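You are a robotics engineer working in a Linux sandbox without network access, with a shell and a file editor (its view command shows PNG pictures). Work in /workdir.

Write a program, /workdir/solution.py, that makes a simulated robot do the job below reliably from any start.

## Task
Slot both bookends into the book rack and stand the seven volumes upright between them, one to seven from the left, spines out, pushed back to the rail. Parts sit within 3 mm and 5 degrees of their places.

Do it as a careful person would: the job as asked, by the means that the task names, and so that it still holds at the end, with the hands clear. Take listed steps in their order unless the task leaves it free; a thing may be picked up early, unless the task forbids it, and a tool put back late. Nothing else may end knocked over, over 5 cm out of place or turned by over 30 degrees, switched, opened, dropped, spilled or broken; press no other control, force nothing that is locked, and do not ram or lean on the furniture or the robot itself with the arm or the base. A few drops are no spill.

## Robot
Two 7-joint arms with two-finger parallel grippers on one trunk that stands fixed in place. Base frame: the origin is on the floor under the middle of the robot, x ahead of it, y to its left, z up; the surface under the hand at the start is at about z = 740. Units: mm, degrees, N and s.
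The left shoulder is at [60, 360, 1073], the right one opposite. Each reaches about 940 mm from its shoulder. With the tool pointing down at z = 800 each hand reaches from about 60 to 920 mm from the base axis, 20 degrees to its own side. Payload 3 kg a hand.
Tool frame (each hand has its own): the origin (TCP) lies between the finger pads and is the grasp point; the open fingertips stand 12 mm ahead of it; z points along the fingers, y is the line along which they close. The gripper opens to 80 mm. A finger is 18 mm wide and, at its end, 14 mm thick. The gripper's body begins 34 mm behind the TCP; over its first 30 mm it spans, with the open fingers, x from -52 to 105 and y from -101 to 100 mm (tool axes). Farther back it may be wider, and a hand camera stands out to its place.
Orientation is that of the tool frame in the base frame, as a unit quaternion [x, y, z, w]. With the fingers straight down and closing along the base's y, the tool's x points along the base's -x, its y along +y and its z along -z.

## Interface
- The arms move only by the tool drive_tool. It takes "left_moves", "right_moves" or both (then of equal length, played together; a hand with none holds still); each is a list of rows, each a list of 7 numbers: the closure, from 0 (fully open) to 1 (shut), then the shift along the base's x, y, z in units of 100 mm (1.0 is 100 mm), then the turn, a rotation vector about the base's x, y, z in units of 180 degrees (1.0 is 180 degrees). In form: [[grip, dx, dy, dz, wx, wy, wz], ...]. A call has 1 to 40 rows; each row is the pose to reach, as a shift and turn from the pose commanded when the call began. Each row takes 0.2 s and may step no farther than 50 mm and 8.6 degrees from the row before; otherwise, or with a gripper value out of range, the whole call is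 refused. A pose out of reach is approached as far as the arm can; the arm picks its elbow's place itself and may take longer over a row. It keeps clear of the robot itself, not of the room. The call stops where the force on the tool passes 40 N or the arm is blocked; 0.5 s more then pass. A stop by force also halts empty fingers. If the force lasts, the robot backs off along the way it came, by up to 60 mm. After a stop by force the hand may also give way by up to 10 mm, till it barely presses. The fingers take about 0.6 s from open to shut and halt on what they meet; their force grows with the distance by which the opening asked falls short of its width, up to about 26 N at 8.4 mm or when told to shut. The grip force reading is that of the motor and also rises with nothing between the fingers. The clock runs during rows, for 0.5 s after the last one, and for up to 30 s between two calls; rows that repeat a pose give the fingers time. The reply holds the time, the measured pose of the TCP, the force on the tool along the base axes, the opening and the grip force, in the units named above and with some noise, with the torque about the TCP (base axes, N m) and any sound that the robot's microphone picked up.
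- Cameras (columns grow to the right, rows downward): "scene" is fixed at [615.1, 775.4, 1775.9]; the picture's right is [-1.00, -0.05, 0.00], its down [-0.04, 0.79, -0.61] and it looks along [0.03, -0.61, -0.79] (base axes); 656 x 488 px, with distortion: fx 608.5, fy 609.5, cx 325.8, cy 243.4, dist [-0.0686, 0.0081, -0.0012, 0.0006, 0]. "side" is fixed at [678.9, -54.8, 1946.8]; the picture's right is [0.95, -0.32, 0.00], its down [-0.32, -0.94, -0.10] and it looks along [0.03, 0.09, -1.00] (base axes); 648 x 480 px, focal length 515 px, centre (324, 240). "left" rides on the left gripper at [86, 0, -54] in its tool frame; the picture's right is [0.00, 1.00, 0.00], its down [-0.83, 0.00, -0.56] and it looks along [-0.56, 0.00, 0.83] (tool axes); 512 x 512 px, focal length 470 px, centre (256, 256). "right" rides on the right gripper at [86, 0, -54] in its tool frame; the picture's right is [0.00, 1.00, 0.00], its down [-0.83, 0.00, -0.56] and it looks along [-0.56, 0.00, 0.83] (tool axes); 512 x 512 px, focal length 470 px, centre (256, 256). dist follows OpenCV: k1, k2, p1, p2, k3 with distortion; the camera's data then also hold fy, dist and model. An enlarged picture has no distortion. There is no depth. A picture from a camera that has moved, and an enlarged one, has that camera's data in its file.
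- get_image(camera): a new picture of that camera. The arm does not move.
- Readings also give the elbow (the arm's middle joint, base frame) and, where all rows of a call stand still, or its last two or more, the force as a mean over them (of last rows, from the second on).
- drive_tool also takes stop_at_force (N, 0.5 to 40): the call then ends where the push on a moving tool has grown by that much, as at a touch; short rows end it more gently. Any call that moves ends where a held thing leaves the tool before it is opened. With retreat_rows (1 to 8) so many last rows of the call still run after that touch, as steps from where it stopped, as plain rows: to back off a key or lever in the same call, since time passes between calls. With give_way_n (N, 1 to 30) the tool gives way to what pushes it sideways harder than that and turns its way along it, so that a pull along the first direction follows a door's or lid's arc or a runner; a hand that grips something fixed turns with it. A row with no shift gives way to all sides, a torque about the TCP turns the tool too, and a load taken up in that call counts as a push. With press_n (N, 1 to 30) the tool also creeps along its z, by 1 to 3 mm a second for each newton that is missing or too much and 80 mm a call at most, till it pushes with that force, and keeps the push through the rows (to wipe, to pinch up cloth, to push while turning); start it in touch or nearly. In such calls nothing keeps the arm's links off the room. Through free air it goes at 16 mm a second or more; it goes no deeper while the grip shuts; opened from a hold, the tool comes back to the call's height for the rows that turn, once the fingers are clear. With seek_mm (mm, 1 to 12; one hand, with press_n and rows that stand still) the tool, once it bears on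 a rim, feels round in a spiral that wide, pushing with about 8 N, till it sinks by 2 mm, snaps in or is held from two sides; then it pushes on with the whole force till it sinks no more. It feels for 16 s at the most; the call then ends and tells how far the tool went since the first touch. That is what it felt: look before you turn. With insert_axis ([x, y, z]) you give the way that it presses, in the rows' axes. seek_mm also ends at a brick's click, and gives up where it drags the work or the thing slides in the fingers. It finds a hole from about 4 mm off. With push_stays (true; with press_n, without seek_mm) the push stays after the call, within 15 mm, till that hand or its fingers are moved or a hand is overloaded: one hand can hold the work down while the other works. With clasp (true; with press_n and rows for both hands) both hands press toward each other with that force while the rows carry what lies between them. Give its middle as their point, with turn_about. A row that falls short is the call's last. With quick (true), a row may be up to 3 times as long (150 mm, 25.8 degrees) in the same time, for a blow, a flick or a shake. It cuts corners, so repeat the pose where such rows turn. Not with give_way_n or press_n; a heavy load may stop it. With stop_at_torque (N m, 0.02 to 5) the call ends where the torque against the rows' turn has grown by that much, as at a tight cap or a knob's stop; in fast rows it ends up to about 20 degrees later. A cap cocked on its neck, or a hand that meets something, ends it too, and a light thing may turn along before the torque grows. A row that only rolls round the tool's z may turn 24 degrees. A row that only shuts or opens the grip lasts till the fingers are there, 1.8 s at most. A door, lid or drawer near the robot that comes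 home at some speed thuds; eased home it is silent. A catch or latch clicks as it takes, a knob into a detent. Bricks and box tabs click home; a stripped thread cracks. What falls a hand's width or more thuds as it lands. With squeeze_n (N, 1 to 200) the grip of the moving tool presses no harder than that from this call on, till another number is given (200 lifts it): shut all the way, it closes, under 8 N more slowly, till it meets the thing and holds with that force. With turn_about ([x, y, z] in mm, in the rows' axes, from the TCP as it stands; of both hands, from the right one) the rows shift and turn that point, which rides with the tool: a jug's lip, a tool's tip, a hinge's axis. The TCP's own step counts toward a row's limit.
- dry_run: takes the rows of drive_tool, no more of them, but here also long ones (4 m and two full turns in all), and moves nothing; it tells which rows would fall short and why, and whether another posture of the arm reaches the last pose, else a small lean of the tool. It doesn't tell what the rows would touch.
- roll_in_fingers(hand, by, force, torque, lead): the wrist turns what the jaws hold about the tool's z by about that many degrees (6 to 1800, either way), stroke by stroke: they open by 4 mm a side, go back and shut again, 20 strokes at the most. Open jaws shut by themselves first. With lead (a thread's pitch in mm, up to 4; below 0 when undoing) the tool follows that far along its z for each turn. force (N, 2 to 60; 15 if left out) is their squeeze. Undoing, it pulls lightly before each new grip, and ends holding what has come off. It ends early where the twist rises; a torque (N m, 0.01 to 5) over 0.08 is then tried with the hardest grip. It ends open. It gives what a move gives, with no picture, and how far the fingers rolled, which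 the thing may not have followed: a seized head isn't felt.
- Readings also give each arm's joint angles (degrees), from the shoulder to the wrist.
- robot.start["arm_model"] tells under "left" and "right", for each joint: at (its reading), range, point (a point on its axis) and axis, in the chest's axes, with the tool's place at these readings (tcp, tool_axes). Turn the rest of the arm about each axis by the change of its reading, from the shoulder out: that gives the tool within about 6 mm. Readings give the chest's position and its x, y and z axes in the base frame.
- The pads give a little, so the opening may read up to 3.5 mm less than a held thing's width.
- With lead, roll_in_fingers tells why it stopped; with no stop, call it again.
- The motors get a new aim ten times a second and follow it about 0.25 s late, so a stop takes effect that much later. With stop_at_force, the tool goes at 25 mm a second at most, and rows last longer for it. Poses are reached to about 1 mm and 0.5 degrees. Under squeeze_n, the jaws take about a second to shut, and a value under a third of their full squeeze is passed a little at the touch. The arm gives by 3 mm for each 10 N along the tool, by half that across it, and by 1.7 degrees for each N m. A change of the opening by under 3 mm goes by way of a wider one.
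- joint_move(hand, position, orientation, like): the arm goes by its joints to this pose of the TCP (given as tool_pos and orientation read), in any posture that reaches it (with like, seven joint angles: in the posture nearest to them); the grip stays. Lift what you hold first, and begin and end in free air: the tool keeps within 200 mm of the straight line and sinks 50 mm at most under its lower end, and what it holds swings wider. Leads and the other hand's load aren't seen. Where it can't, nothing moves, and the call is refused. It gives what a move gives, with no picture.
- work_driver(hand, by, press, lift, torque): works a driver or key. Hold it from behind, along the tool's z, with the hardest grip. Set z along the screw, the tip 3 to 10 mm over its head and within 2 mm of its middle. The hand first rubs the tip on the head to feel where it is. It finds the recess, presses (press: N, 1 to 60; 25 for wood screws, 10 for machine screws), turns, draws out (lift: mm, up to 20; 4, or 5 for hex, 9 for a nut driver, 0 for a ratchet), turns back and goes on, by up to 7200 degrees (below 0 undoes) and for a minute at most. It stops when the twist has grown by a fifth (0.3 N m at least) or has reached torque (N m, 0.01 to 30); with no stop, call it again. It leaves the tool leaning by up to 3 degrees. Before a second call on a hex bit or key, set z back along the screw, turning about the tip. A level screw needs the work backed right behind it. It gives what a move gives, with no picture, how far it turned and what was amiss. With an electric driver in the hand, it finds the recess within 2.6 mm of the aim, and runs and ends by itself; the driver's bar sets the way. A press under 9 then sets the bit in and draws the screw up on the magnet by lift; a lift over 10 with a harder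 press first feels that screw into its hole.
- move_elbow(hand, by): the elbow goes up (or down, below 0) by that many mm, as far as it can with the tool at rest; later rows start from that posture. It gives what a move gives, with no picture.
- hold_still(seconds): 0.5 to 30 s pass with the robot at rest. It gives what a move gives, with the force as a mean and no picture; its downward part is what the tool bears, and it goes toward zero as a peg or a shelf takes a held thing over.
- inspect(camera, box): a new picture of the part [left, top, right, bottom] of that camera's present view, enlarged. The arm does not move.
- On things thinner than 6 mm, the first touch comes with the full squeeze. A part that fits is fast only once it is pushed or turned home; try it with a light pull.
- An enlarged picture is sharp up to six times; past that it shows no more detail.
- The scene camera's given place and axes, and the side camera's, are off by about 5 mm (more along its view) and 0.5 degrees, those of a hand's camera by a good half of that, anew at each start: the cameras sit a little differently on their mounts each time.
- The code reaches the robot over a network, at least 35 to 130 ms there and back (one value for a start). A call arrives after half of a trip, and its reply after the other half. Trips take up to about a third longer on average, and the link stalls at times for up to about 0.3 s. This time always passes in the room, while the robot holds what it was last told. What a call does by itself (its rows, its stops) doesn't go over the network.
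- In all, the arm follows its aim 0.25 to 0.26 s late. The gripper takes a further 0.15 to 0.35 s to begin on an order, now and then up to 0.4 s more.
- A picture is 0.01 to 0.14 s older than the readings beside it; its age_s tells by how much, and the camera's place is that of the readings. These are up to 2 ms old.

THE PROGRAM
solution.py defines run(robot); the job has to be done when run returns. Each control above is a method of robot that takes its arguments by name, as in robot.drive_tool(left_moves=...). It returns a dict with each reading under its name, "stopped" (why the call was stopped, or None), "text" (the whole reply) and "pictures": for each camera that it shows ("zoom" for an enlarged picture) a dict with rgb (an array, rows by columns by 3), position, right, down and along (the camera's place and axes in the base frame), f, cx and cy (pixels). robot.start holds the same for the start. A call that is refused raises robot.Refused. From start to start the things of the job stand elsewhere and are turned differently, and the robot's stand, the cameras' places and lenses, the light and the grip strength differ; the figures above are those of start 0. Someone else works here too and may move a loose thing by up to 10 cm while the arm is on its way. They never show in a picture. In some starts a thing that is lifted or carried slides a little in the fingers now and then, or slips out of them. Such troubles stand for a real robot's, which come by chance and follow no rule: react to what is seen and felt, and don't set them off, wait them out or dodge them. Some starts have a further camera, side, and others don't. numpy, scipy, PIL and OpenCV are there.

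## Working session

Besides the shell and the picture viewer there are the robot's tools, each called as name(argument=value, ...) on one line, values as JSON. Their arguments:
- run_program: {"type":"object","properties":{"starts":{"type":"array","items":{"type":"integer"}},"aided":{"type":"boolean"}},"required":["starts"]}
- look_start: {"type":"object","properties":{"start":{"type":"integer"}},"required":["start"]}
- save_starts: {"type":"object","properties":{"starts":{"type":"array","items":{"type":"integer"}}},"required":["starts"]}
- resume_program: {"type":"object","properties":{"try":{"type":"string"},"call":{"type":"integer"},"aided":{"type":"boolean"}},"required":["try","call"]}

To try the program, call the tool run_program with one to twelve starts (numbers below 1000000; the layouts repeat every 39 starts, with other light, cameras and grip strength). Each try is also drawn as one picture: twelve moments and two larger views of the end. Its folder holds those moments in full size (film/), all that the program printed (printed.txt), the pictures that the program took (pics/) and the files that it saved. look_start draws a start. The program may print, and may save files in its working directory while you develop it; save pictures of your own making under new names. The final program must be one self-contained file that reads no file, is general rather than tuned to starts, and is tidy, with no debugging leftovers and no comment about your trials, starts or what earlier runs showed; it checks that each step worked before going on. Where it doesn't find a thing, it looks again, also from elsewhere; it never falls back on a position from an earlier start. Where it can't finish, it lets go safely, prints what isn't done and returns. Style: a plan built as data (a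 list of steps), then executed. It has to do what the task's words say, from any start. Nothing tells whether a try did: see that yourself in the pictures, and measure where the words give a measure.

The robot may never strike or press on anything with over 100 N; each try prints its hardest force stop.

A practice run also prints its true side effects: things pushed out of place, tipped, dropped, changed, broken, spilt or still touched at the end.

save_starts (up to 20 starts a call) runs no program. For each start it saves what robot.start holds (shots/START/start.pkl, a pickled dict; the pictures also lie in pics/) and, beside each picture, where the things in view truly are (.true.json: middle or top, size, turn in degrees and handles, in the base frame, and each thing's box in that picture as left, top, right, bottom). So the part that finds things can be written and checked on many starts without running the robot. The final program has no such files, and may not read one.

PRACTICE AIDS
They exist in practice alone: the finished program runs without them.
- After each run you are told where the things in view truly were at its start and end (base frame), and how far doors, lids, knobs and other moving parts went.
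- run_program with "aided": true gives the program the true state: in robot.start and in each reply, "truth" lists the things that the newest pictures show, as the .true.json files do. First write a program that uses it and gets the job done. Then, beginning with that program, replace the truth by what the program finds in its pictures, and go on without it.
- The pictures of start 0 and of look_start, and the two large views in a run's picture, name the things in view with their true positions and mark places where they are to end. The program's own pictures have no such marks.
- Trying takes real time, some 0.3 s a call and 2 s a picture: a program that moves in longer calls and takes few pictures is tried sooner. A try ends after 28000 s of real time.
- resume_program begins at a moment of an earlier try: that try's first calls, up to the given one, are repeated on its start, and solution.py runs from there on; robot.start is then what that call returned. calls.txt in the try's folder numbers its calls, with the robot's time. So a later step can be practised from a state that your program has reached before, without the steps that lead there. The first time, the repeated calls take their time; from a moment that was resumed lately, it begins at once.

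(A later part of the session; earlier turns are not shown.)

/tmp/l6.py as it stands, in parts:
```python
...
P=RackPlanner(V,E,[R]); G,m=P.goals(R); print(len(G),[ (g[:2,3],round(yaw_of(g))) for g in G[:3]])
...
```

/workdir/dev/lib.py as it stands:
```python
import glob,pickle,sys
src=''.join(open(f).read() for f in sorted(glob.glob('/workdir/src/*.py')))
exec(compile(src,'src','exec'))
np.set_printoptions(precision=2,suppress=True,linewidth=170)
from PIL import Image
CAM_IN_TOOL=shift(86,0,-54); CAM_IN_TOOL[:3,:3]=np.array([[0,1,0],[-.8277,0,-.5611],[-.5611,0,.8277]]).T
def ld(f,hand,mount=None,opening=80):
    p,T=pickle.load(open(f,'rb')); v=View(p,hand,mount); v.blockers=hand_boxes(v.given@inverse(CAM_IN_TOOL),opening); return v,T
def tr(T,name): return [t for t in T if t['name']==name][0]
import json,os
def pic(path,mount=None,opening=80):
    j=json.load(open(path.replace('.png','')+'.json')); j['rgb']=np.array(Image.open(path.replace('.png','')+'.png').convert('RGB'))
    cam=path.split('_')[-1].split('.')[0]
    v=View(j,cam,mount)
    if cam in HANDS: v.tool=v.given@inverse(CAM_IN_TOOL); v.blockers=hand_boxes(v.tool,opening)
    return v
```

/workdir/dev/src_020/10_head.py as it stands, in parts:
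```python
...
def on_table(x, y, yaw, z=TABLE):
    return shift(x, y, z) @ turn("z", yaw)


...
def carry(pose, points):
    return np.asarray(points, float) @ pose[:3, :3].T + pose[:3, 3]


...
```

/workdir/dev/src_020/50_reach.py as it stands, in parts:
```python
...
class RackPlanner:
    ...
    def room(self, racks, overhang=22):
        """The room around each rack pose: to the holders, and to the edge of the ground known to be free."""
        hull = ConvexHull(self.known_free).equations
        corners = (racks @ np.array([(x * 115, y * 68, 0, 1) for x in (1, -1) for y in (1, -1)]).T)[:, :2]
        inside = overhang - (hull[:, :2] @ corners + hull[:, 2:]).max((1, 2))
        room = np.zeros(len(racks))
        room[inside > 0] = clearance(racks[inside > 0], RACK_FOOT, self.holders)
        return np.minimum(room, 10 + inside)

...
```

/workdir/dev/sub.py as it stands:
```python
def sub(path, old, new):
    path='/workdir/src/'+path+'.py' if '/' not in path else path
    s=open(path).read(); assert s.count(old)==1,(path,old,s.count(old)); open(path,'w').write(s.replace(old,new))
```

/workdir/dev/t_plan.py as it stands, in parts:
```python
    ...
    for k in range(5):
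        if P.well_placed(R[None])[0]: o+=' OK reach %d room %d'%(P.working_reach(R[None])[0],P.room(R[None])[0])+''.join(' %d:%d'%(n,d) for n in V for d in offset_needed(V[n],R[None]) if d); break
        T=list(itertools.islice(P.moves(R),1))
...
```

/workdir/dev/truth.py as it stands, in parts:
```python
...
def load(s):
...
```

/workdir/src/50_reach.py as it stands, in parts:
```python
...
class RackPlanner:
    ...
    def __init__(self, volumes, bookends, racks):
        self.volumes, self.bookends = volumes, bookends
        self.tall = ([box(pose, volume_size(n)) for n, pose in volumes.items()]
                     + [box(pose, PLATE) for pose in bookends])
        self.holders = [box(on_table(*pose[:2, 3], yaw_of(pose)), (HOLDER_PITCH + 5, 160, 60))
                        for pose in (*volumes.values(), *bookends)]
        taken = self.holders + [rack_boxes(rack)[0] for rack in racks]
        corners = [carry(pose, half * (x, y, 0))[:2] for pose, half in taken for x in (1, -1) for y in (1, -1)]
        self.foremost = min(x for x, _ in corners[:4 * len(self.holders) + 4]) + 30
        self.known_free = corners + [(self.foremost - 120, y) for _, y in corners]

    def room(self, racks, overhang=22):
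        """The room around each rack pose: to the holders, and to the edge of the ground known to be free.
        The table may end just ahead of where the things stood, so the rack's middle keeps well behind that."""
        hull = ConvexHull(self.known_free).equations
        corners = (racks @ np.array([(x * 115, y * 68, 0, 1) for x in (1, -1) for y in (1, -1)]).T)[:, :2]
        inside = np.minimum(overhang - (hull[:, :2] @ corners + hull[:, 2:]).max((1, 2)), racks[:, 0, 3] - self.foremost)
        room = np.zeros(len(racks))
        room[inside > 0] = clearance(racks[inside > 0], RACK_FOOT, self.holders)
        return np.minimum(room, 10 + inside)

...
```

View /workdir/pics/a.png

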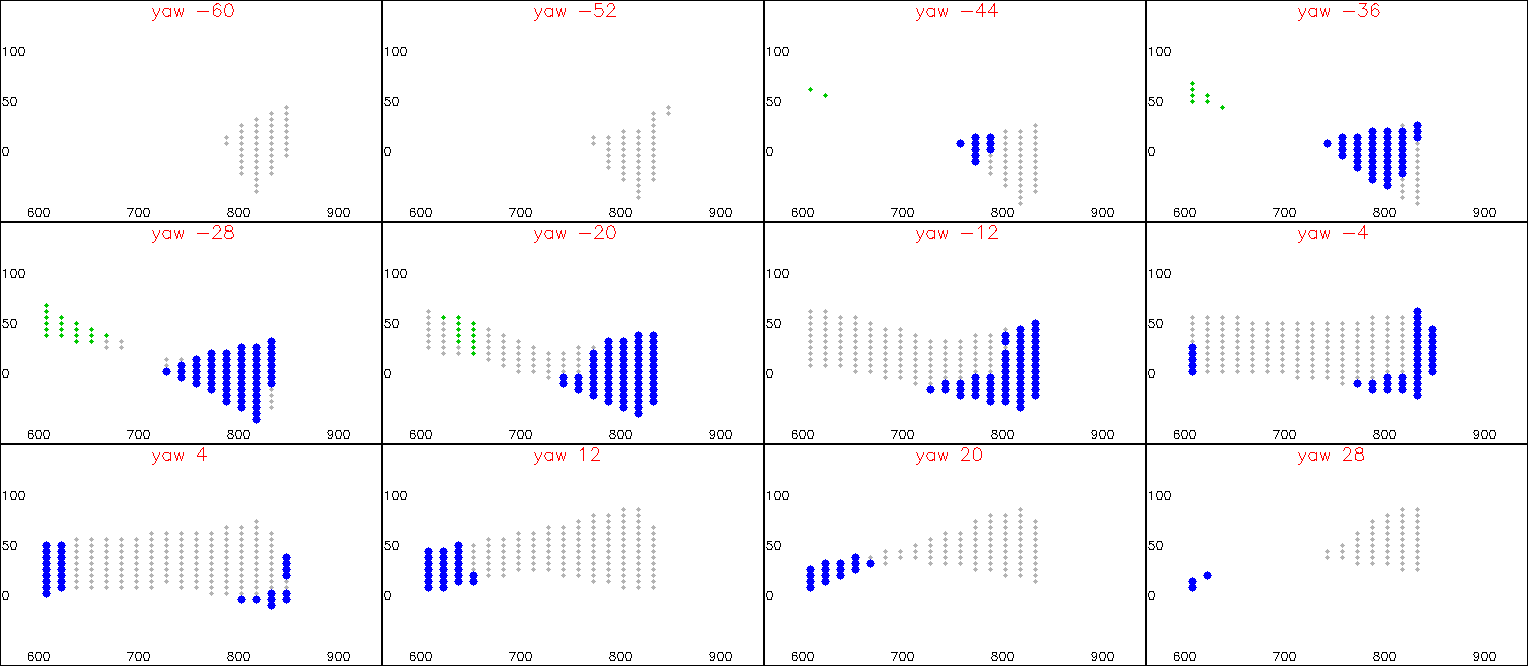

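```bash
cd /workdir; cat > /tmp/e.py <<'E'
import sys; sys.path.insert(0,'dev')
from sub import sub
sub('50_reach','''corners[:4 * len(self.holders) + 4]) + 30''','''corners[:4 * len(self.holders) + 4]) + 15''')
sub('50_reach','''        inside = np.minimum(overhang - (hull[:, :2] @ corners + hull[:, 2:]).max((1, 2)), racks[:, 0, 3] - self.foremost)
''','''        inside = overhang - (hull[:, :2] @ corners + hull[:, 2:]).max((1, 2))
        inside = np.minimum(inside, (racks[:, 0, 3] - self.foremost) / 2)
''')
sub('dev/t_plan.py',''' OK reach %d room %d'%(''',''' OK front %d reach %d room %d'%(R[0,3]-P.foremost+15,''')
E
python /tmp/e.py; python /tmp/l6.py; python - <<'E'
exec(open('/workdir/dev/lib.py').read())
sys.path.insert(0,'dev'); from truth import load
o=[]
for s in range(39):
    t,_=load(s); T=[v_ for k,v_ in t.items() if 'volume' in k or 'bookend' in k]
    cs=min(carry(on_table(*b['centre'][:2],b['yaw']),(x*27,y*80,0))[0] for b in T for x in(1,-1) for y in (1,-1))
    c=[v['centre'][0] for k,v in t.items() if k in ('ink pad',)]; c2=[v['centre'][0] for k,v in t.items() if k=='book card']
    e=c[0]-350 if c else (c2[0]-320 if c2[0]%50==0 else c2[0]-430) if c2 else None
    o.append((s,e,None if e is None else round(cs-e)))
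print(o)
E
```

```text
252 [(array([580.,  60.]), -70), (array([580.,  65.]), -70), (array([580.,  55.]), -70)]
104 left [ 0.  0. -1.] [-1.  0. -0.] [580.  30.] -125
105 left [-0.21  0.   -0.98] [-0.98  0.    0.21] [580.  60.] -65
85 left [-0.21  0.   -0.98] [ 0.98 -0.   -0.21] [580.  30.] -125
101 left [ 0.21  0.   -0.98] [-0.98  0.   -0.21] [580.  25.] -125
95 left [ 0.21  0.   -0.98] [ 0.98 -0.    0.21] [580.  55.] -75
110 left [-0.39  0.   -0.92] [-0.92  0.    0.39] [580.  60.] -70
97 left [ 0.39  0.   -0.92] [ 0.92 -0.    0.39] [580.  25.] -125
102 right [ 0.  0. -1.] [-1.  0. -0.] [580.  55.] -70
119 right [-0.  0. -1.] [ 1. -0. -0.] [580.  55.] -70
105 right [-0.21  0.   -0.98] [-0.98  0.    0.21] [580.  60.] -65
114 right [-0.21  0.   -0.98] [ 0.98 -0.   -0.21] [580.  60.] -70
101 right [ 0.21  0.   -0.98] [-0.98  0.   -0.21] [580.  25.] -125
112 right [ 0.21  0.   -0.98] [ 0.98 -0.    0.21] [580.  55.] -70
110 right [-0.39  0.   -0.92] [-0.92  0.    0.39] [580.  60.] -70
97 right [ 0.39  0.   -0.92] [ 0.92 -0.    0.39] [580.  25.] -125
1439 420 348
-60 [590.  56.] [590.  56.] 17.0 1
-44 [755. -10.] [785.  14.] 18.0 9
-36 [740. -34.] [830.  26.] 27.0 41
-28 [725. -46.] [830.  32.] 48.0 57
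-20 [740. -40.] [830.  38.] 50.0 62
-12 [590. -34.] [830.  50.] 53.0 55
-4 [590. -22.] [845.  62.] 61.0 47
4 [590. -10.] [845.  50.] 127.0 37
12 [590.   2.] [650.  50.] 139.0 31
20 [590.   2.] [665.  38.] 150.0 20
28 [590.   2.] [620.  20.] 139.0 6
36 [830.   8.] [830.  14.] 29.0 2
44 [590.   2.] [830.  26.] 133.0 7
52 [800.  -4.] [845.  38.] 44.0 22
60 [800.   2.] [845.  50.] 48.0 23
[458. -46.] 457.5268789620162
[(0, None, None), (1, 480.0, 47), (2, 430.0, 14), (3, 430.0, 10), (4, 530.0, 54), (5, None, None), (6, None, None), (7, 480.0, 29), (8, 580.0, 30), (9, 380.0, 39), (10, 430.0, 14), (11, None, None), (12, 530.0, 33), (13, 430.0, 52), (14, 530.0, 34), (15, 430.0, 9), (16, None, None), (17, 230.0, 9), (18, None, None), (19, 530.0, 33), (20, 530.0, 17), (21, 530.0, 12), (22, None, None), (23, None, None), (24, None, None), (25, 430.0, 19), (26, 480.0, 44), (27, 580.0, 19), (28, 330.0, 59), (29, None, None), (30, 530.0, 17), (31, 430.0, 51), (32, 430.0, 62), (33, 530.0, 95), (34, 580.0, 60), (35, 530.0, 20), (36, 430.0, 9), (37, 530.0, 74), (38, None, None)]
```

```bash
cd /workdir; (OMP_NUM_THREADS=1 python dev/t_plan.py $(seq 0 2 38) > /tmp/p0.txt 2>&1 &  OMP_NUM_THREADS=1 python dev/t_plan.py $(seq 1 2 38) > /tmp/p1.txt 2>&1; wait) 
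```

```text
(no output)
```

```bash
cd /workdir; sort -n /tmp/p0.txt /tmp/p1.txt | cut -c1-250; wc -l src/*.py
```

```text
 0 ( 796   62   36) h15 lift l x0 axis [0. 0.]( 670   85  -85) OK front 118 reach 49 room 24 19s
 1 ( 805   46  123) h15 lift l x0 axis [-0.  0.]( 620   55 -100) OK front 92 reach 84 room 33 18s
 2 ( 781  -63  118) h50 lift r x0 axis [-0.  0.]( 700  -30  -89) OK front 256 reach 51 room 24 22s
 3 ( 752  -52   79) h125 lift l x0 axis [-0.  0.]( 690   10 -100) OK front 250 reach 60 room 23 18s
 4 ( 805   61 -174) h15 lift r x0 axis [-0.39  0.  ]( 720    5  -89) OK front 136 reach 53 room 55 18s
 5 ( 839   56   19) TOW 75 l x-100 axis [0.26 0.  ]( 793   30   35) h50 lift l x0 axis [0. 0.]( 700   30  -85) OK front 84 reach 60 room 26 7:50 3:-68 45s
 6 ( 825   20   -1) h125 lift l x0 axis [0.21 0.  ]( 580   25 -125) OK front 17 reach 59 room 5 13s
 7 ( 757    9  -92) OK front 248 reach 19 room 27 7:-19 0s
 8 ( 760   68  150) h125 lift r x0 axis [-0.39  0.  ]( 670   70  -80) OK front 60 reach 64 room 26 17s
 9 ( 616   15  135) h15 lift l x0 axis [0. 0.]( 620   15  -89) OK front 200 reach 122 room 46 21s
10 ( 716  -90 -123) h15 lift r x0 axis [-0.  0.]( 690  -65 -100) OK front 246 reach 50 room 44 20s
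11 ( 813  -41  152) h15 lift r x0 axis [-0.  0.]( 720  -60 -105) OK front 40 reach 37 room 22 10s
12 ( 841   40 -115) TOW 135 r x55 axis [-0.5   0.18]( 758  114 -139) h15 lift l x0 axis [-0.21  0.  ]( 680   35  -89) OK front 116 reach 66 room 45 46s
13 ( 751   82  -43) h15 lift l x0 axis [0. 0.]( 710   45  -80) OK front 228 reach 50 room 36 21s
14 ( 871 -127  -91) TOW 90 r x100 axis [-0.26  0.51]( 818  -82 -108) TOW 60 r x100 axis [-0.26  0.  ]( 791  -90 -123) h125 lift r x0 axis [-0.39  0.  ]( 580 -160  -80) OK front 16 reach 13 room 4 7:39 3:36 6:33 34s
15 ( 657  -51 -177) h15 lift l x0 axis [0. 0.]( 660  -50  -89) OK front 221 reach 68 room 28 20s
16 ( 833   83 -108) TOW 150 l x-55 axis [0.   0.53]( 699   59  -87) OK front 105 reach 41 room 16 3:-53 29s
17 ( 435  -12   -3) h15 lift l x0 axis [0. 0.]( 440  -20  -85) OK front 200 reach 91 room 35 18s
18 ( 776  -69  146) h50 lift r x0 axis [-0.  0.]( 660  -70 -100) OK front 56 reach 69 room 30 19s
19 ( 856  -11   53) TOW 45 r x-55 axis [0.26 0.  ]( 825  -34   60) h15 lift r x0 axis [0.21 0.  ]( 640   -5  -65) OK front 77 reach 77 room 33 62s
20 ( 808  -58  -84) TOW 120 r x55 axis [-0.    0.37]( 716  -55 -109) OK front 169 reach 38 room 12 7:-81 3:45 32s
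21 ( 799  -79  163) h50 lift r x0 axis [0. 0.]( 600  -45  -80) OK front 57 reach 100 room 31 21s
22 ( 829   -6  100) h15 lift r x0 axis [0.21 0.  ]( 680  -25  -85) OK front 51 reach 62 room 28 17s
23 ( 814   38  -96) TOW 120 l x-55 axis [0.5  0.32]( 722   35  -70) OK front 84 reach 41 room 24 7:-59 23s
24 ( 805  -54 -124) TOW 150 r x0 axis [-0.26  0.2 ]( 672  -36 -147) OK front 79 reach 32 room 28 7:-13 30s
25 ( 717   88 -168) h15 lift l x0 axis [0. 0.]( 690   70  -80) OK front 241 reach 50 room 28 19s
26 ( 697  -42  -91) OK front 173 reach 48 room 18 0s
27 ( 820    7 -173) h50 lift r x0 axis [-0.39  0.  ]( 700  -15 -105) OK front 100 reach 60 room 21 7:-4 3:-28 19s
28 ( 673  -46  -96) OK front 283 reach 69 room 32 0s
29 ( 820  -20  117) h15 lift r x0 axis [-0.  0.]( 700  -25  -89) OK front 109 reach 54 room 52 19s
30 ( 712  -32   -5) TOW 30 l x55 axis [0.26 0.  ]( 728  -43  -12) h50 lift r x0 axis [-0.  0.]( 690  -60  -95) OK front 142 reach 47 room 10 3:-26 49s
31 ( 659  -98  -22) TOW 120 r x100 axis [0. 0.]( 566 -103  -45) OK front 86 reach 31 room 23 3:-7 66s
32 ( 663  -57  -89) OK front 171 reach 62 room 32 3:-20 0s
33 ( 704   44  160) TOW 45 l x100 axis [0. 0.]( 671   55  151) h125 lift l x0 axis [-0.21  0.  ]( 610   70  -59) OK front 37 reach 85 room 18 3:4 60s
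34 ( 834   25  -80) TOW 135 l x-55 axis [0.5  0.32]( 743   30  -47) h15 lift l x0 axis [0.21 0.  ]( 720   15  -85) OK front 79 reach 53 room 42 37s
35 ( 864   21   71) TOW 60 r x-100 axis [0. 0.]( 834   34   56) h50 lift l x0 axis [0. 0.]( 700   20  -89) OK front 150 reach 60 room 39 54s
36 ( 756  -26 -163) h15 lift r x0 axis [-0.  0.]( 710  -30 -100) OK front 270 reach 56 room 55 16s
37 ( 724  -51   87) h50 lift r x0 axis [0. 0.]( 670  -45  -80) OK front 66 reach 51 room 31 14s
38 ( 860  -77 -177) h15 lift r x0 axis [-0.39  0.  ]( 690  -65 -100) OK front 88 reach 50 room 46 15s
  116 src/10_head.py
  131 src/20_view.py
   94 src/30_rack.py
  189 src/40_parts.py
  296 src/50_reach.py
  132 src/60_arms.py
  576 src/70_job.py
 1534 total
```

```bash
cd /workdir; cat src/10_head.py src/20_view.py src/30_rack.py
```

```text
"""Slots two bookends into a book rack and stands seven volumes between them.

The rack is first set down where both hands reach it. The volumes lie spine up, so
one hand lifts each by the spine and passes it to the other, which stands it on the
rack a little proud of the row and then pushes it back to the rail.

Frames (mm, degrees). Rack: origin on the table under its middle, x to the right as
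seen from its front, y toward the rail, z up. Volume and bookend: origin in the middle,
x through the thickness, y from spine to fore-edge, z from foot to top.
"""
import itertools

import cv2
import numpy as np
from scipy.ndimage import gaussian_filter1d, maximum_filter
from scipy.optimize import least_squares
from scipy.spatial import ConvexHull, KDTree
from scipy.spatial.transform import Rotation

HANDS = ("left", "right")
SIDE = {"left": 1, "right": -1}
OTHER = {"left": "right", "right": "left"}

TABLE = 740.0
RACK_HALF = (115.0, 68.0)
DECK, RAIL_TOP, RAIL_FACE = 28.0, 68.0, 54.0
SLOT_X, SLOT_HALF, SLOT_DEPTH = 82.5, (1.7, 50.6), 20.0
RACK_BEVEL, SLOT_BEVEL = 1.2, 2.2
HOLDER_FLOOR, HOLDER_PITCH = 8.0, 49.0
PLATE = np.array([2.0, 100.0, 165.0])
BOOK_DEPTH, BOOK_HEIGHT = 105.0, 150.0
THICKNESS = {1: 22.0, 2: 19.0, 3: 26.0, 4: 21.0, 5: 24.0, 6: 18.0, 7: 27.0}
COLOUR = {1: (165, 45, 45), 2: (215, 120, 45), 3: (210, 185, 45), 4: (55, 125, 70),
          5: (55, 145, 155), 6: (45, 85, 170), 7: (115, 75, 180)}


class Trouble(Exception):
    """A step did not work."""


class Doubt(Trouble):
    """A step was carried out, but a look at the result did not confirm it."""


# ---------------------------------------------------------------- poses

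def shift(x=0.0, y=0.0, z=0.0):
    pose = np.eye(4)
    pose[:3, 3] = x, y, z
    return pose


def turn(axis, degrees):
    pose = np.eye(4)
    pose[:3, :3] = Rotation.from_euler(axis, degrees, degrees=True).as_matrix()
    return pose


def twist(six):
    """The pose given by a shift and a rotation vector; or many of them."""
    six = np.array(six, float)
    pose = np.tile(np.eye(4), six.shape[:-1] + (1, 1))
    pose[..., :3, 3] = six[..., :3]
    pose[..., :3, :3] = Rotation.from_rotvec(six[..., 3:], degrees=True).as_matrix()
    return pose


def on_table(x, y, yaw, z=TABLE):
    return shift(x, y, z) @ turn("z", yaw)


def yaw_of(pose):
    return np.degrees(np.arctan2(pose[1, 0], pose[0, 0]))


def wrap(degrees):
    return (degrees + 180.0) % 360.0 - 180.0


def inverse(pose):
    return np.linalg.inv(pose)


def carry(pose, points):
    return np.asarray(points, float) @ pose[:3, :3].T + pose[:3, 3]


def carry_all(poses, points):
    """The points as carried by each of many poses."""
    return points @ poses[:, :3, :3].transpose(0, 2, 1) + poses[:, None, :3, 3]


def difference(start, end):
    """Shift and rotation vector, in base axes, from one pose to another."""
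    spin = Rotation.from_matrix(end[:3, :3] @ start[:3, :3].T).as_rotvec(degrees=True)
    return np.concatenate([end[:3, 3] - start[:3, 3], spin])


def moved(pose, six):
    """The pose after a shift and a turn about its own origin, in base axes."""
    out = twist(six)
    out[:3, :3] = out[:3, :3] @ pose[:3, :3]
    out[:3, 3] += pose[:3, 3]
    return out


def apart(a, b):
    six = difference(a, b)
    return np.linalg.norm(six[:3]), np.linalg.norm(six[3:])


def box(pose, size, centre=(0, 0, 0)):
    return pose @ shift(*centre), np.asarray(size, float) / 2


DOWN = turn("y", 180)

# ---------------------------------------------------------------- pictures

class View:
    """One picture with its camera. `mount` corrects the camera's given pose."""

    def __init__(self, picture, camera, mount=None, blockers=()):
        self.camera = camera
        self.rgb = np.asarray(picture["rgb"], np.float32)
        axes = np.column_stack([picture["right"], picture["down"], picture["along"]])
        self.given = shift(*picture["position"])
        self.given[:3, :3] = Rotation.from_matrix(axes).as_matrix()
        self.focal = np.array([picture["f"], picture.get("fy", picture["f"])], float)
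        self.centre = np.array([picture["cx"], picture["cy"]], float) - 0.5
        self.dist = picture.get("dist")
        self.blockers = list(blockers)
        self.correct(np.zeros(6) if mount is None else mount)

    def correct(self, mount):
        self.pose = self.given @ twist(mount)
        self.eye = self.pose[:3, 3]

    def project(self, points):
        local = (points - self.eye) @ self.pose[:3, :3]
        flat = local[..., :2] / np.maximum(local[..., 2:], 1e-3)
        if self.dist is not None:
            k1, k2, p1, p2, k3 = self.dist
            x, y = flat[..., 0], flat[..., 1]
            r = np.minimum(x * x + y * y, 1.0)
            s = 1 + r * (k1 + r * (k2 + r * k3))
            flat = np.stack([x * s + 2 * p1 * x * y + p2 * (r + 2 * x * x),
                             y * s + 2 * p2 * x * y + p1 * (r + 2 * y * y)], -1)
        return flat * self.focal + self.centre

    def sample(self, pixels, image=None):
        pixels = np.clip(pixels, -9, 9999).astype(np.float32)
        return cv2.remap(self.rgb if image is None else image, pixels, None,
                         cv2.INTER_LINEAR, borderMode=cv2.BORDER_REPLICATE)

    def softened(self, blur, place):
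        """The picture blurred by so many mm at that place's distance."""
        return cv2.GaussianBlur(self.rgb, None, blur * self.focal[0] / np.linalg.norm(place - self.eye))

    def inside(self, pixels, margin=2):
        limit = np.array(self.rgb.shape[1::-1]) - 1 - margin
        return ((pixels > margin) & (pixels < limit)).all(-1)

    def hidden(self, points, boxes, beyond=False):
        """Whether the sight line to each point (or on past it) meets one of the boxes."""
        hit = np.zeros(points.shape[:-1], bool)
        for pose, half in boxes:
            eye = (self.eye - pose[:3, 3]) @ pose[:3, :3]
            ray = (points - self.eye) @ pose[:3, :3]
            ray = np.where(np.abs(ray) < 1e-9, 1e-9, ray)
            a, b = (-half - eye) / ray, (half - eye) / ray
            enter, leave = np.minimum(a, b).max(-1), np.maximum(a, b).min(-1)
            hit |= (enter < leave) & (leave > 0) & (beyond | (enter < 1))
        return hit

    def shows(self, points, boxes=(), margin=2):
        return (self.inside(self.project(points), margin)
                & ~self.hidden(points, self.blockers + list(boxes)))

    def plan(self, xs, ys, z):
        """The picture redrawn on a level grid, and which cells of it are in view."""
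        grid = np.stack([*np.meshgrid(xs, ys, indexing="ij"), np.full((len(xs), len(ys)), z)], -1)
        return self.sample(self.project(grid)), self.shows(grid)


def hand_boxes(tool, opening):
    boxes = [box(tool, (54, 204, 60), (0, 0, -64)), box(tool, (28, 34, 44), (-39, 0, -64))]
    for s in (1, -1):
        boxes.append(box(tool, (23, 19, 24), (0, s * (opening / 2 + 7.5), 2)))
        boxes.append(box(tool, (27, 29, 32), (0, s * (opening / 2 + 14), -24)))
    return boxes


def outline(view, pose, size, centre=(0, 0, 0), bevel=0.0, spacing=5.0):
    """Points on the outline of a box as the camera sees it, in the frame of `pose`,
    each with its edge's direction and the outward direction."""
    half, centre = np.asarray(size, float) / 2 - bevel, np.asarray(centre, float)
    eye = carry(inverse(pose), view.eye) - centre
    found = [np.zeros((0, 3, 3))]
    for k in range(3):
        i, j = (k + 1) % 3, (k + 2) % 3
        count = int((2 * half[k] - 3) // spacing)
        for si, sj in itertools.product((1, -1), repeat=2):
            if count < 1 or (si * eye[i] > half[i]) == (sj * eye[j] > half[j]):
                continue
            corner, along = np.zeros(3), np.eye(3)[k]
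            corner[i], corner[j] = si * half[i], sj * half[j]
            out = np.cross(along, eye - corner)
            out *= np.sign(out @ corner) / np.linalg.norm(out)
            steps = (np.arange(count) - (count - 1) / 2) * spacing
            points = centre + corner + bevel * out + steps[:, None] * along
            found.append(np.stack(np.broadcast_arrays(points, along, out), 1))
    return np.concatenate(found)


def find_edges(view, image, pose, marks, reach, least):
    """Looks across each outline point for the place where `image` falls off outward.
    Returns the points that have one, the pixel found and the direction of search."""
    if not len(marks):
        return np.zeros((0, 3)), np.zeros((0, 2)), np.zeros((0, 2))
    at, ahead, outside = (view.project(carry(pose, marks[:, 0] + step))
                          for step in (0, marks[:, 1], marks[:, 2]))
    along = (ahead - at) / np.maximum(np.linalg.norm(ahead - at, axis=1, keepdims=True), 1e-6)
    normal = along[:, ::-1] * (1, -1)
    normal *= np.sign(((outside - at) * normal).sum(1, keepdims=True))
    offsets = np.arange(-reach - 1, reach + 1.01, 0.5)
    line = at[:, None] + offsets[:, None] * normal[:, None]
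    profile = np.mean([view.sample(line + k * along[:, None], image) for k in (-2, -1, 0, 1, 2)], 0)
    fall = -2 * gaussian_filter1d(profile, 1.5, axis=1, order=1, mode="nearest")
    best = (fall * (1 - 0.5 * (offsets / (reach + 1)) ** 2))[:, 1:-1].argmax(1) + 1
    rows = np.arange(len(best))
    best = np.clip(best + np.argmax([fall[rows, best + k] for k in (-1, 0, 1)], 0) - 1, 1, len(offsets) - 2)
    a, b, c = (fall[rows, best + k] for k in (-1, 0, 1))
    place = offsets[best] + 0.25 * (a - c) / np.minimum(a - 2 * b + c, -1e-6)
    good = (b > least) & (b >= a) & (b >= c)
    return marks[good, 0], (at + place[:, None] * normal)[good], normal[good]


def edge_errors(view, pose, edges):
    points, pixels, normals = edges
    return ((view.project(carry(pose, points)) - pixels) * normals).sum(1)


def robust(errors, scale):
    """Errors reshaped so that their squares level off for outliers."""
    return np.sign(errors) * scale * np.sqrt(np.log1p((errors / scale) ** 2))


# ---------------------------------------------------------------- seeing the rack

RACK_PARTS = [((2 * RACK_HALF[0], 2 * RACK_HALF[1], DECK), (0, 0, DECK / 2)),
              ((2 * RACK_HALF[0], RACK_HALF[1] - RAIL_FACE, RAIL_TOP),
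               (0, (RACK_HALF[1] + RAIL_FACE) / 2, RAIL_TOP / 2))]


def rack_boxes(rack, shrink=0.0):
    return [box(rack, np.array(size) - 2 * shrink, centre) for size, centre in RACK_PARTS]


def rack_edges(view, rack, reach, others=()):
    """Edges found on the rack's outline and on the lips of its slots, and how many of
    each were looked for."""
    rim = np.concatenate([outline(view, rack, *part, bevel=RACK_BEVEL) for part in RACK_PARTS])
    rim = rim[rim[:, 0, 2] > 3]
    rim = rim[~view.hidden(carry(rack, rim[:, 0] + 1.5 * rim[:, 2]), rack_boxes(rack), beyond=True)]
    lips = []
    for s in (1, -1):
        inner, outer = SLOT_X - SLOT_HALF[0], SLOT_X + SLOT_HALF[0]
        for a, b in ((0, s * inner), (s * outer, s * RACK_HALF[0])):
            marks = outline(view, rack, (abs(b - a), 2 * SLOT_HALF[1] - 8, DECK),
                            ((a + b) / 2, 0, DECK / 2), SLOT_BEVEL)
            lips.append(marks[(np.abs(marks[:, 0, 0] - s * SLOT_X) < 4.5) & (marks[:, 1, 1] > 0.5)
                              & (marks[:, 0, 2] > DECK - 4)])
    lips = np.concatenate(lips)
    red, green, blue = np.moveaxis(view.rgb, 2, 0)
    found, counts = [], []
    for marks, image in ((rim, red - blue), (lips, green)):
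        marks = marks[view.shows(carry(rack, marks[:, 0]), [*others, *rack_boxes(rack, 1.5)], 4)]
        found.append(find_edges(view, image, rack, marks, reach, 2.5))
        counts.append(len(marks))
    return found, counts


def fit_rack(views, rack, reaches=(12, 6, 3), others=(), mounts=None):
    """Fits the rack's place to the pictures, and with `mounts` the hand cameras' poses too.
    Returns the pose and the shares of outline and of slot lips that were confirmed."""
    names = sorted({view.camera for view in views} & set(mounts or ()))
    spread = np.tile([2, 2, 2, 0.3, 0.3, 0.3], len(names))
    start = [rack[0, 3], rack[1, 3], yaw_of(rack)]
    x = np.concatenate([start, *[mounts[name] for name in names]])

    def errors(x):
        for k, name in enumerate(names):
            for view in views:
                if view.camera == name:
                    view.correct(x[3 + 6 * k:9 + 6 * k])
        return [np.concatenate([edge_errors(view, on_table(*x[:3]), edges[kind])
                                for view, (edges, _) in zip(views, seen)]) for kind in (0, 1)]

    for reach in reaches:
        seen = [rack_edges(view, on_table(*x[:3]), reach, others) for view in views]
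        x = least_squares(lambda x: np.concatenate([robust(np.concatenate(errors(x)), reach / 6),
                                                    x[3:] / spread, (x[:3] - start) * 0.02]), x).x
    asked = np.sum([counts for _, counts in seen], 0)
    shares = [(np.abs(e) < 1.5).sum() / max(n, 12) for e, n in zip(errors(x), asked)]
    for k, name in enumerate(names):
        mounts[name] = x[3 + 6 * k:9 + 6 * k]
    return on_table(*x[:3]), shares


def rack_guesses(view, count=3, cell=5.0):
    """The places, best first, where the picture has a rack-sized patch of light wood."""
    xs, ys = np.arange(150, 1200, cell), np.arange(-600, 600, cell)
    plan, shown = view.plan(xs, ys, TABLE + DECK + 8)
    hue, saturation, value = np.moveaxis(cv2.cvtColor(plan / 255, cv2.COLOR_RGB2HSV), 2, 0)
    wood = (np.abs(hue - 34) < 15) & (saturation > 0.2) & (saturation < 0.8) & shown
    if wood.sum() < 150:
        return []
    wood = wood * np.clip(value / np.percentile(value[wood], 75), 0, 1)
    evidence = ((wood - 0.3) * shown).astype(np.float32)
    u, v = np.meshgrid(*[np.arange(-32, 33) * cell] * 2, indexing="ij")
    yaws, scores = np.arange(0, 180, 6), []
    for yaw in np.radians(yaws):
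        beyond = np.maximum(np.abs(u * np.cos(yaw) + v * np.sin(yaw)) - RACK_HALF[0],
                            np.abs(v * np.cos(yaw) - u * np.sin(yaw)) - RACK_HALF[1])
        kernel = (beyond < 0) - 1.5 * ((beyond > 8) & (beyond < 28))
        scores.append(cv2.filter2D(evidence, -1, kernel, borderType=cv2.BORDER_CONSTANT))
    best, which = np.max(scores, 0), np.argmax(scores, 0)
    peaks = np.argwhere((best == maximum_filter(best, 21)) & (best > 250))
    peaks = sorted(peaks, key=lambda p: -best[tuple(p)])[:count]
    return [on_table(xs[i], ys[j], yaws[which[i, j]]) for i, j in peaks]


def spot_rack(view, others=()):
    """The rack's pose if the picture shows it beyond doubt, else None."""
    for guess in rack_guesses(view):
        fits = [fit_rack([view], guess @ turn("z", flip), (24, 12, 6, 3), others) for flip in (0, 180)]
        rack, (rim, lips) = max(fits, key=lambda fit: sum(fit[1]))
        if rim > 0.7 and lips > 0.5:
            return rack
    return None
```

```bash
cd /workdir; cat src/40_parts.py src/60_arms.py
```

```text
# ---------------------------------------------------------------- seeing volumes and bookends

LYING = turn("z", -90) @ turn("x", -90)
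SPINE_LEVEL = TABLE + HOLDER_FLOOR + BOOK_DEPTH


class Pattern:
    """What a flat face looks like: points in its thing's frame, each with a colour.
    It holds no detail finer than `blur` mm. Light may vary along z as a curve of the order `shading`."""

    def __init__(self, points, colours, blur, shading=0):
        self.points, self.colours = points, np.asarray(colours, np.float32)
        self.blur, self.shading = blur, shading

    def likeness(self, view, image, poses, keep):
        """For each pose, how well the picture correlates with the pattern once its light is
        evened and its whites are made neutral. The mean hue counts for less than the markings."""
        placed = carry_all(poses, self.points[keep])
        both = np.concatenate([self.colours[None, keep], view.sample(view.project(placed), image)])
        light, slopes = both.mean(2), np.vander(self.points[keep, 2] / BOOK_HEIGHT, self.shading + 1)
        both /= np.maximum(light @ np.linalg.pinv(slopes * light[0, :, None]).T @ slopes.T, 0.05)[..., None]
        whiteness = both[0].min(1) ** 4
        both /= (whiteness @ both)[:, None] / whiteness.sum() + 1
        mean = both.mean(1, keepdims=True)
        both = (both - 0.5 * (mean + mean.mean(2, keepdims=True))).reshape(len(both), -1)
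        both /= np.linalg.norm(both, axis=1, keepdims=True) + 1e-6
        return both[1:] @ both[0]

    def align(self, view, pose, ranges, others=(), pivot=(0, 0, 0)):
        """The pose that fits the picture best, and how well (1 is perfectly). `ranges` tells
        how far it may be shifted along its own axes, and turned about them at the pivot.
        Of poses that fit about equally well, the nearest is taken."""
        placed, ranges = carry(pose, self.points), np.asarray(ranges, float)
        keep = view.shows(placed, others)
        if keep.mean() < 0.2:
            return pose, 0.0

        def posed(offsets):
            return pose @ shift(*pivot) @ twist(offsets) @ inverse(shift(*pivot))

        def merit(offsets, keep):
            return self.likeness(view, image, posed(offsets), keep) + 6 / (100 + (offsets ** 2).sum(1))

        few = keep & (np.random.default_rng(0).random(len(keep)) < 400 / keep.sum())
        offsets = 2 * np.array(list(itertools.product(*[np.arange(-(r // 2), r // 2 + 1) for r in ranges])))
        image = view.softened(1.5, placed[keep].mean(0))
        scores = np.concatenate([merit(part, few) for part in np.array_split(offsets, len(offsets) // 2000 + 1)])
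        best, step = offsets[scores.argmax()], 1.0
        keep &= view.shows(carry(posed(best), self.points), others)
        if keep.mean() < 0.15:
            return pose, 0.0
        image = view.softened(self.blur, placed[keep].mean(0))
        moves = np.array(list(itertools.product(*[(0, -1, 1) if r else (0,) for r in ranges])))
        while step > 0.05:
            tried = np.clip(best + step * moves, -1.5 * ranges, 1.5 * ranges)
            scores = merit(tried, keep)
            best, step = tried[scores.argmax()], step if scores.max() > scores[0] + 1e-5 else step / 2
        return posed(best), float(self.likeness(view, image, posed([best]), keep)[0])


def spine_points(number, length):
    down, across = np.mgrid[:length, :int(THICKNESS[number])].reshape(2, -1) + 0.5
    return np.column_stack([across - THICKNESS[number] / 2, np.full(len(down), -BOOK_DEPTH / 2),
                            BOOK_HEIGHT / 2 - down])


def sketched_spine(number, shading=0):
    """A drawing of a volume's spine: its colour, its numbered label and its title."""
    middle = int(2 * THICKNESS[number])
    image = np.full((440, 2 * middle, 3), COLOUR[number], np.float32)
    image[30:135, 6:-6] = 220
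    digit = np.zeros((160, 160), np.uint8)
    cv2.putText(digit, str(number), (30, 120), cv2.FONT_HERSHEY_SIMPLEX, 3, 1, 12)
    digit = cv2.dilate(digit, np.ones((3, 11), np.uint8))
    left, top, across, down = cv2.boundingRect(digit)
    half = 14 if number == 1 else 20
    digit = cv2.resize(digit[top:top + down, left:left + across], (2 * half, 76))
    image[44:120, middle - half:middle + half][digit > 0] = 25
    ink = 25 if sum(COLOUR[number]) > 420 else 220
    for top, cover in ((163, 0.4), (224, 0.45), (284, 0.55), (345, 0.6)):
        letter = image[top:top + 46, middle - 22:middle + 22]
        letter += cover * (ink - letter)
    image = cv2.resize(cv2.GaussianBlur(image, None, 5), None, fx=0.25, fy=0.25, interpolation=cv2.INTER_AREA)
    return Pattern(spine_points(number, len(image)), image.reshape(-1, 3), 1.3, shading)


def photographed_spine(view, number, book):
    points = spine_points(number, int(BOOK_HEIGHT))
    points = points[view.shows(carry(book, points))]
    placed = carry(book, points)
    return Pattern(points, view.sample(view.project(placed)[None], view.softened(0.5, placed.mean(0)))[0], 0.5, 2)


def digit_marks(view, count=50, cell=1.5):
    """The places, at the height of a lying volume's spine, that are dark on a white ground."""
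    xs, ys = np.arange(150, 1100, cell), np.arange(-700, 700, cell)
    plan, shown = view.plan(xs, ys, SPINE_LEVEL)
    disc = cv2.getStructuringElement(cv2.MORPH_ELLIPSE, (9, 9))
    marks = cv2.GaussianBlur(cv2.morphologyEx(plan.min(2) * shown, cv2.MORPH_BLACKHAT, disc), None, 4 / cell)
    peaks = np.argwhere((marks == maximum_filter(marks, 7)) & (marks > 8) & shown)
    return [(xs[i], ys[j], SPINE_LEVEL) for i, j in sorted(peaks, key=lambda p: -marks[tuple(p)])[:count]]


def spine_matches(view):
    """Every reading of the picture as a volume that lies spine up: score, number and pose."""
    spines = {number: sketched_spine(number) for number in THICKNESS}
    around = np.array([turn("z", heading) @ LYING @ shift(0, BOOK_DEPTH / 2, down - BOOK_HEIGHT / 2)
                       for heading in range(0, 360, 5) for down in (17, 21.5)])
    matches = []
    for mark in digit_marks(view):
        poses, image = shift(*mark) @ around, view.softened(1.5, mark)
        rough = {n: spine.likeness(view, image, poses, slice(None, None, 17)) for n, spine in spines.items()}
        for number in sorted(rough, key=lambda n: -rough[n].max())[:2]:
            if rough[number].max() > 0.55:
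                book, score = spines[number].align(view, poses[rough[number].argmax()], (2, 0, 4, 0, 4, 0))
                if score > 0.78 and view.shows(carry(book, spines[number].points)).mean() > 0.8:
                    matches.append((score, number, book))
    return matches


def best_matches(matches):
    """The volumes' poses by number, each number and each place given to its best match."""
    found = {}
    for _, number, book in sorted(matches, key=lambda match: -match[0]):
        if number not in found and all(apart(book, other)[0] > 30 for other in found.values()):
            found[number] = book
    return found


def plate_outline():
    """Points on a bookend's outline, above the part that a slot hides, and their outward directions."""
    top, marks = PLATE[2] / 2, []
    for s in (1, -1):
        marks += [(s * 50, z, s, 0) for z in np.arange(top - 132, top - 15, 6)]
        marks += [(s * 20, z, -s, 0) for z in np.arange(top - 132, top - 73, 6)]
        marks += [(s * y, top, 0, 1) for y in np.arange(2, 35, 4)]
        for a in np.radians(np.arange(8, 90, 15)):
            y, z = s * np.cos(a), np.sin(a)
            marks += [(s * 35 + 15 * y, top - 15 + 15 * z, y, z), (20 * y, top - 73 + 20 * z, -y, -z)]
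    marks = np.insert(np.array(marks, float), (0, 2), 0, axis=1)
    return marks[:, :3], marks[:, 3:]


def fit_bookend(view, guess, across, along, others=()):
    """The pose of a standing bookend near the guess, and how clearly its outline shows."""
    points, outward = plate_outline()
    keep = view.shows(carry(guess, points), others)
    if keep.mean() < 0.4:
        return guess, 0.0
    points, outward = points[keep], outward[keep]
    at, beyond = (view.project(carry(guess, points + step)) for step in (0, outward))
    beside = view.project(carry(guess, points + np.cross(outward, (1, 0, 0)))) - at
    normal = beside[:, ::-1] * (1, -1) / np.linalg.norm(beside, axis=1, keepdims=True)
    normal *= np.sign(((beyond - at) * normal).sum(1, keepdims=True))
    image, foot = cv2.GaussianBlur(view.rgb, None, 1.0), shift(z=SLOT_DEPTH / 2 - PLATE[2] / 2)

    def best_of(shifts, slides, leans):
        offsets = np.array([(x, y, 0, 0, lean, 0) for x in shifts for y in slides for lean in leans])
        poses = guess @ foot @ twist(offsets) @ inverse(foot)
        face = np.sign(carry(inverse(guess), view.eye)[0]) * np.array([PLATE[0] / 2, 0, 0])
        pixels = view.project(carry_all(poses, points + face))
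        outer, inner, deeper = (view.sample(pixels + step * normal, image) for step in (3, -3, -7))
        scores = (np.minimum(np.linalg.norm(outer - inner, axis=2), 40)
                  - np.minimum(np.linalg.norm(deeper - inner, axis=2), 40)
                  - 0.2 * np.ptp(inner, axis=2)).mean(1)
        return offsets[scores.argmax()], poses[scores.argmax()], float(scores.max())

    rough, _, _ = best_of(np.arange(-across, across + 0.1), np.arange(-along, along + 0.1), np.arange(-3, 3.1))
    fine = np.linspace(-1, 1, 9)
    return best_of(rough[0] + min(across, 1) * fine, rough[1] + min(along, 1) * fine, rough[4] + fine)[1:]


def plate_tip(view, plate, cell=0.25):
    """How far the near corner of a held bookend's foot is from where its pose has it, across
    and along, or None. The bookend has to hang edge-on in front of the deck."""
    xs, ys = np.arange(-7, 7.1, cell), np.arange(-16, 40, cell)
    grid = np.stack(np.broadcast_arrays(xs, ys[:, None] - PLATE[1] / 2, -PLATE[2] / 2), -1)
    red = view.sample(view.project(carry(plate, grid)))[..., 0]
    dark = np.clip(1 - red / np.maximum(np.median(red, 1, keepdims=True), 1), 0, 1)
    core = gaussian_filter1d(dark, 0.5 / cell, axis=1).max(1)
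    rise = gaussian_filter1d(np.minimum(core, 0.25), 0.5 / cell, order=1)[:-24] / cell
    tip = rise.argmax()
    if rise[tip] < 0.04 or np.median(core[tip:]) < 0.2:
        return None
    line = dark[tip + 4:tip + 24].mean(0)
    line = np.maximum(line - line.max() / 3, 0)
    return line @ xs / line.sum(), ys[tip]


# ---------------------------------------------------------------- moving the hands

CLEAR_EMPTY, CLEAR_LOADED = 965.0, 1075.0


def way(hand, start, goal, step):
    """Poses on a straight line, turning the way round that the wrist can follow."""
    first, last = wrist_angles(hand, start)[0], wrist_angles(hand, goal)[0]
    leaning = turn("z", -first) @ start
    lean = difference(leaning, turn("z", -last) @ goal) * (0, 0, 0, 1, 1, 1)
    count = max(apart(start, goal)[0] / step, (abs(last - first) + np.linalg.norm(lean)) / min(7, step / 4), 1)
    poses = []
    for part in np.linspace(0, 1, int(np.ceil(count)) + 1)[1:]:
        poses.append(turn("z", first + part * (last - first)) @ twist(part * lean) @ leaning)
        poses[-1][:3, 3] = start[:3, 3] + part * (goal[:3, 3] - start[:3, 3])
    return poses


def route(hand, poses, step):
    """The ways from each of the poses to the next."""
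    return [pose for start, goal in zip(poses, poses[1:]) if max(apart(start, goal)) > 0.1
            for pose in way(hand, start, goal, step)]


def raised(pose, height):
    return shift(z=max(height - pose[2, 3], 0)) @ pose


def aimed(target, yaw, tilt, distance):
    """The tool pose from which the hand's camera looks straight at the target."""
    return (shift(*target) @ turn("z", yaw) @ turn("y", -tilt) @ DOWN
            @ shift(0.561 * distance - 86, 0, 54 - 0.828 * distance))


class Arms:
    """The two hands: their readings, their moves and their cameras."""

    def __init__(self, robot):
        self.robot, self.reading = robot, robot.start
        self.opening = {hand: 80.0 for hand in HANDS}
        self.mounts = {hand: np.zeros(6) for hand in HANDS}

    def tool(self, hand):
        pose = shift(*self.reading[hand + "_tool_pos"])
        pose[:3, :3] = Rotation.from_quat(self.reading[hand + "_orientation"]).as_matrix()
        return pose

    def width(self, hand):
        return self.reading[hand + "_gripper_width"]

    def force(self, hand):
        return np.array(self.reading[hand + "_ft_force"])

    def loaded(self, hand):
        return self.opening[hand] == 0 and self.width(hand) > 0.9

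    def look(self, camera):
        picture = self.robot.get_image(camera=camera)["pictures"][camera]
        hands = [part for hand in HANDS for part in hand_boxes(self.tool(hand), self.width(hand))]
        return View(picture, camera, self.mounts.get(camera), hands)

    def rows(self, hand, poses):
        sixes = np.array([difference(self.tool(hand), pose) for pose in poses]) / np.repeat((100, 180), 3)
        return {hand + "_moves": [[1 - self.opening[hand] / 80, *six] for six in sixes.round(6).tolist()]}

    def drive(self, hand, poses, **options):
        """Plays the poses as rows. Returns why the robot stopped on the way, or None."""
        while poses:
            count = next((k for k, pose in enumerate(poses[:40]) if apart(self.tool(hand), pose)[1] > 100), 40)
            self.reading = self.robot.drive_tool(**self.rows(hand, poses[:count]), **options)
            if self.reading["stopped"] or apart(self.tool(hand), poses[:count][-1])[0] > 10:
                return self.reading["stopped"]
            poses = poses[count:]
        return None

    def can_follow(self, hand, goals):
        poses = route(hand, [self.tool(hand), *goals], 40)
        poses = poses[::-(len(poses) // 40 + 1)][::-1]
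        return "every row is in reach" in self.robot.dry_run(**self.rows(hand, poses))["text"]

    def go(self, hand, *goals, step=40.0):
        """Moves through free air to one pose after another, and makes sure of each."""
        for goal in goals:
            if apart(self.tool(hand), goal)[0] < 2 and apart(self.tool(hand), goal)[1] < 0.7:
                continue
            for _ in range(3):
                stopped = self.drive(hand, way(hand, self.tool(hand), goal, step) + [goal])
                if stopped:
                    raise Trouble(f"the {hand} hand was stopped: {stopped}")
                distance, angle = apart(self.tool(hand), goal)
                if distance < 4 and angle < 2.5:
                    break
            else:
                raise Trouble(f"the {hand} hand does not reach {goal[:3, 3].round()}")

    def travel(self, hand, goal, height=None, opening=None):
        """Goes to the goal at a height where neither the hand nor its load meets anything.
        The fingers take their new opening once they are up there."""
        clear, step = (CLEAR_LOADED, 25) if self.loaded(hand) else (CLEAR_EMPTY, 40)
        self.go(hand, raised(self.tool(hand), height or clear), step=step)
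        if opening is not None:
            self.opening[hand] = opening
        self.go(hand, raised(goal, height or clear), goal, step=step)

    def park(self, hand):
        self.travel(hand, shift(400, SIDE[hand] * 430, 1100) @ DOWN)
        if abs(self.reading[hand + "_joint angles"][2]) > 25:
            self.reading = self.robot.move_elbow(hand=hand, by=200)

    def settle(self, hand, point, target, within=0.4):
        """Without turning, brings a point of the tool's frame to the target's x and y."""
        for _ in range(6):
            error = (target - carry(self.tool(hand), point))[:2]
            if np.linalg.norm(error) < within:
                break
            error *= 1 if np.linalg.norm(error) > 1.5 else 0.6
            self.drive(hand, way(hand, self.tool(hand), shift(*error) @ self.tool(hand), 10))

    def feel(self, hand, goal, force, step=1.0):
        """Moves to a pose, or by an offset, until the hand meets something. Returns the way left."""
        start = self.tool(hand)
        goal = goal if np.ndim(goal) == 2 else shift(*goal) @ start
        self.drive(hand, way(hand, start, goal, step), stop_at_force=force)
        return float((goal - self.tool(hand))[:3, 3] @ (goal - start)[:3, 3] / apart(start, goal)[0])

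    def grip(self, hand, opening, **options):
        """Opens or shuts the fingers. Returns their width."""
        self.opening[hand] = opening
        self.drive(hand, [self.tool(hand)] * 4, **options)
        return self.width(hand)
```

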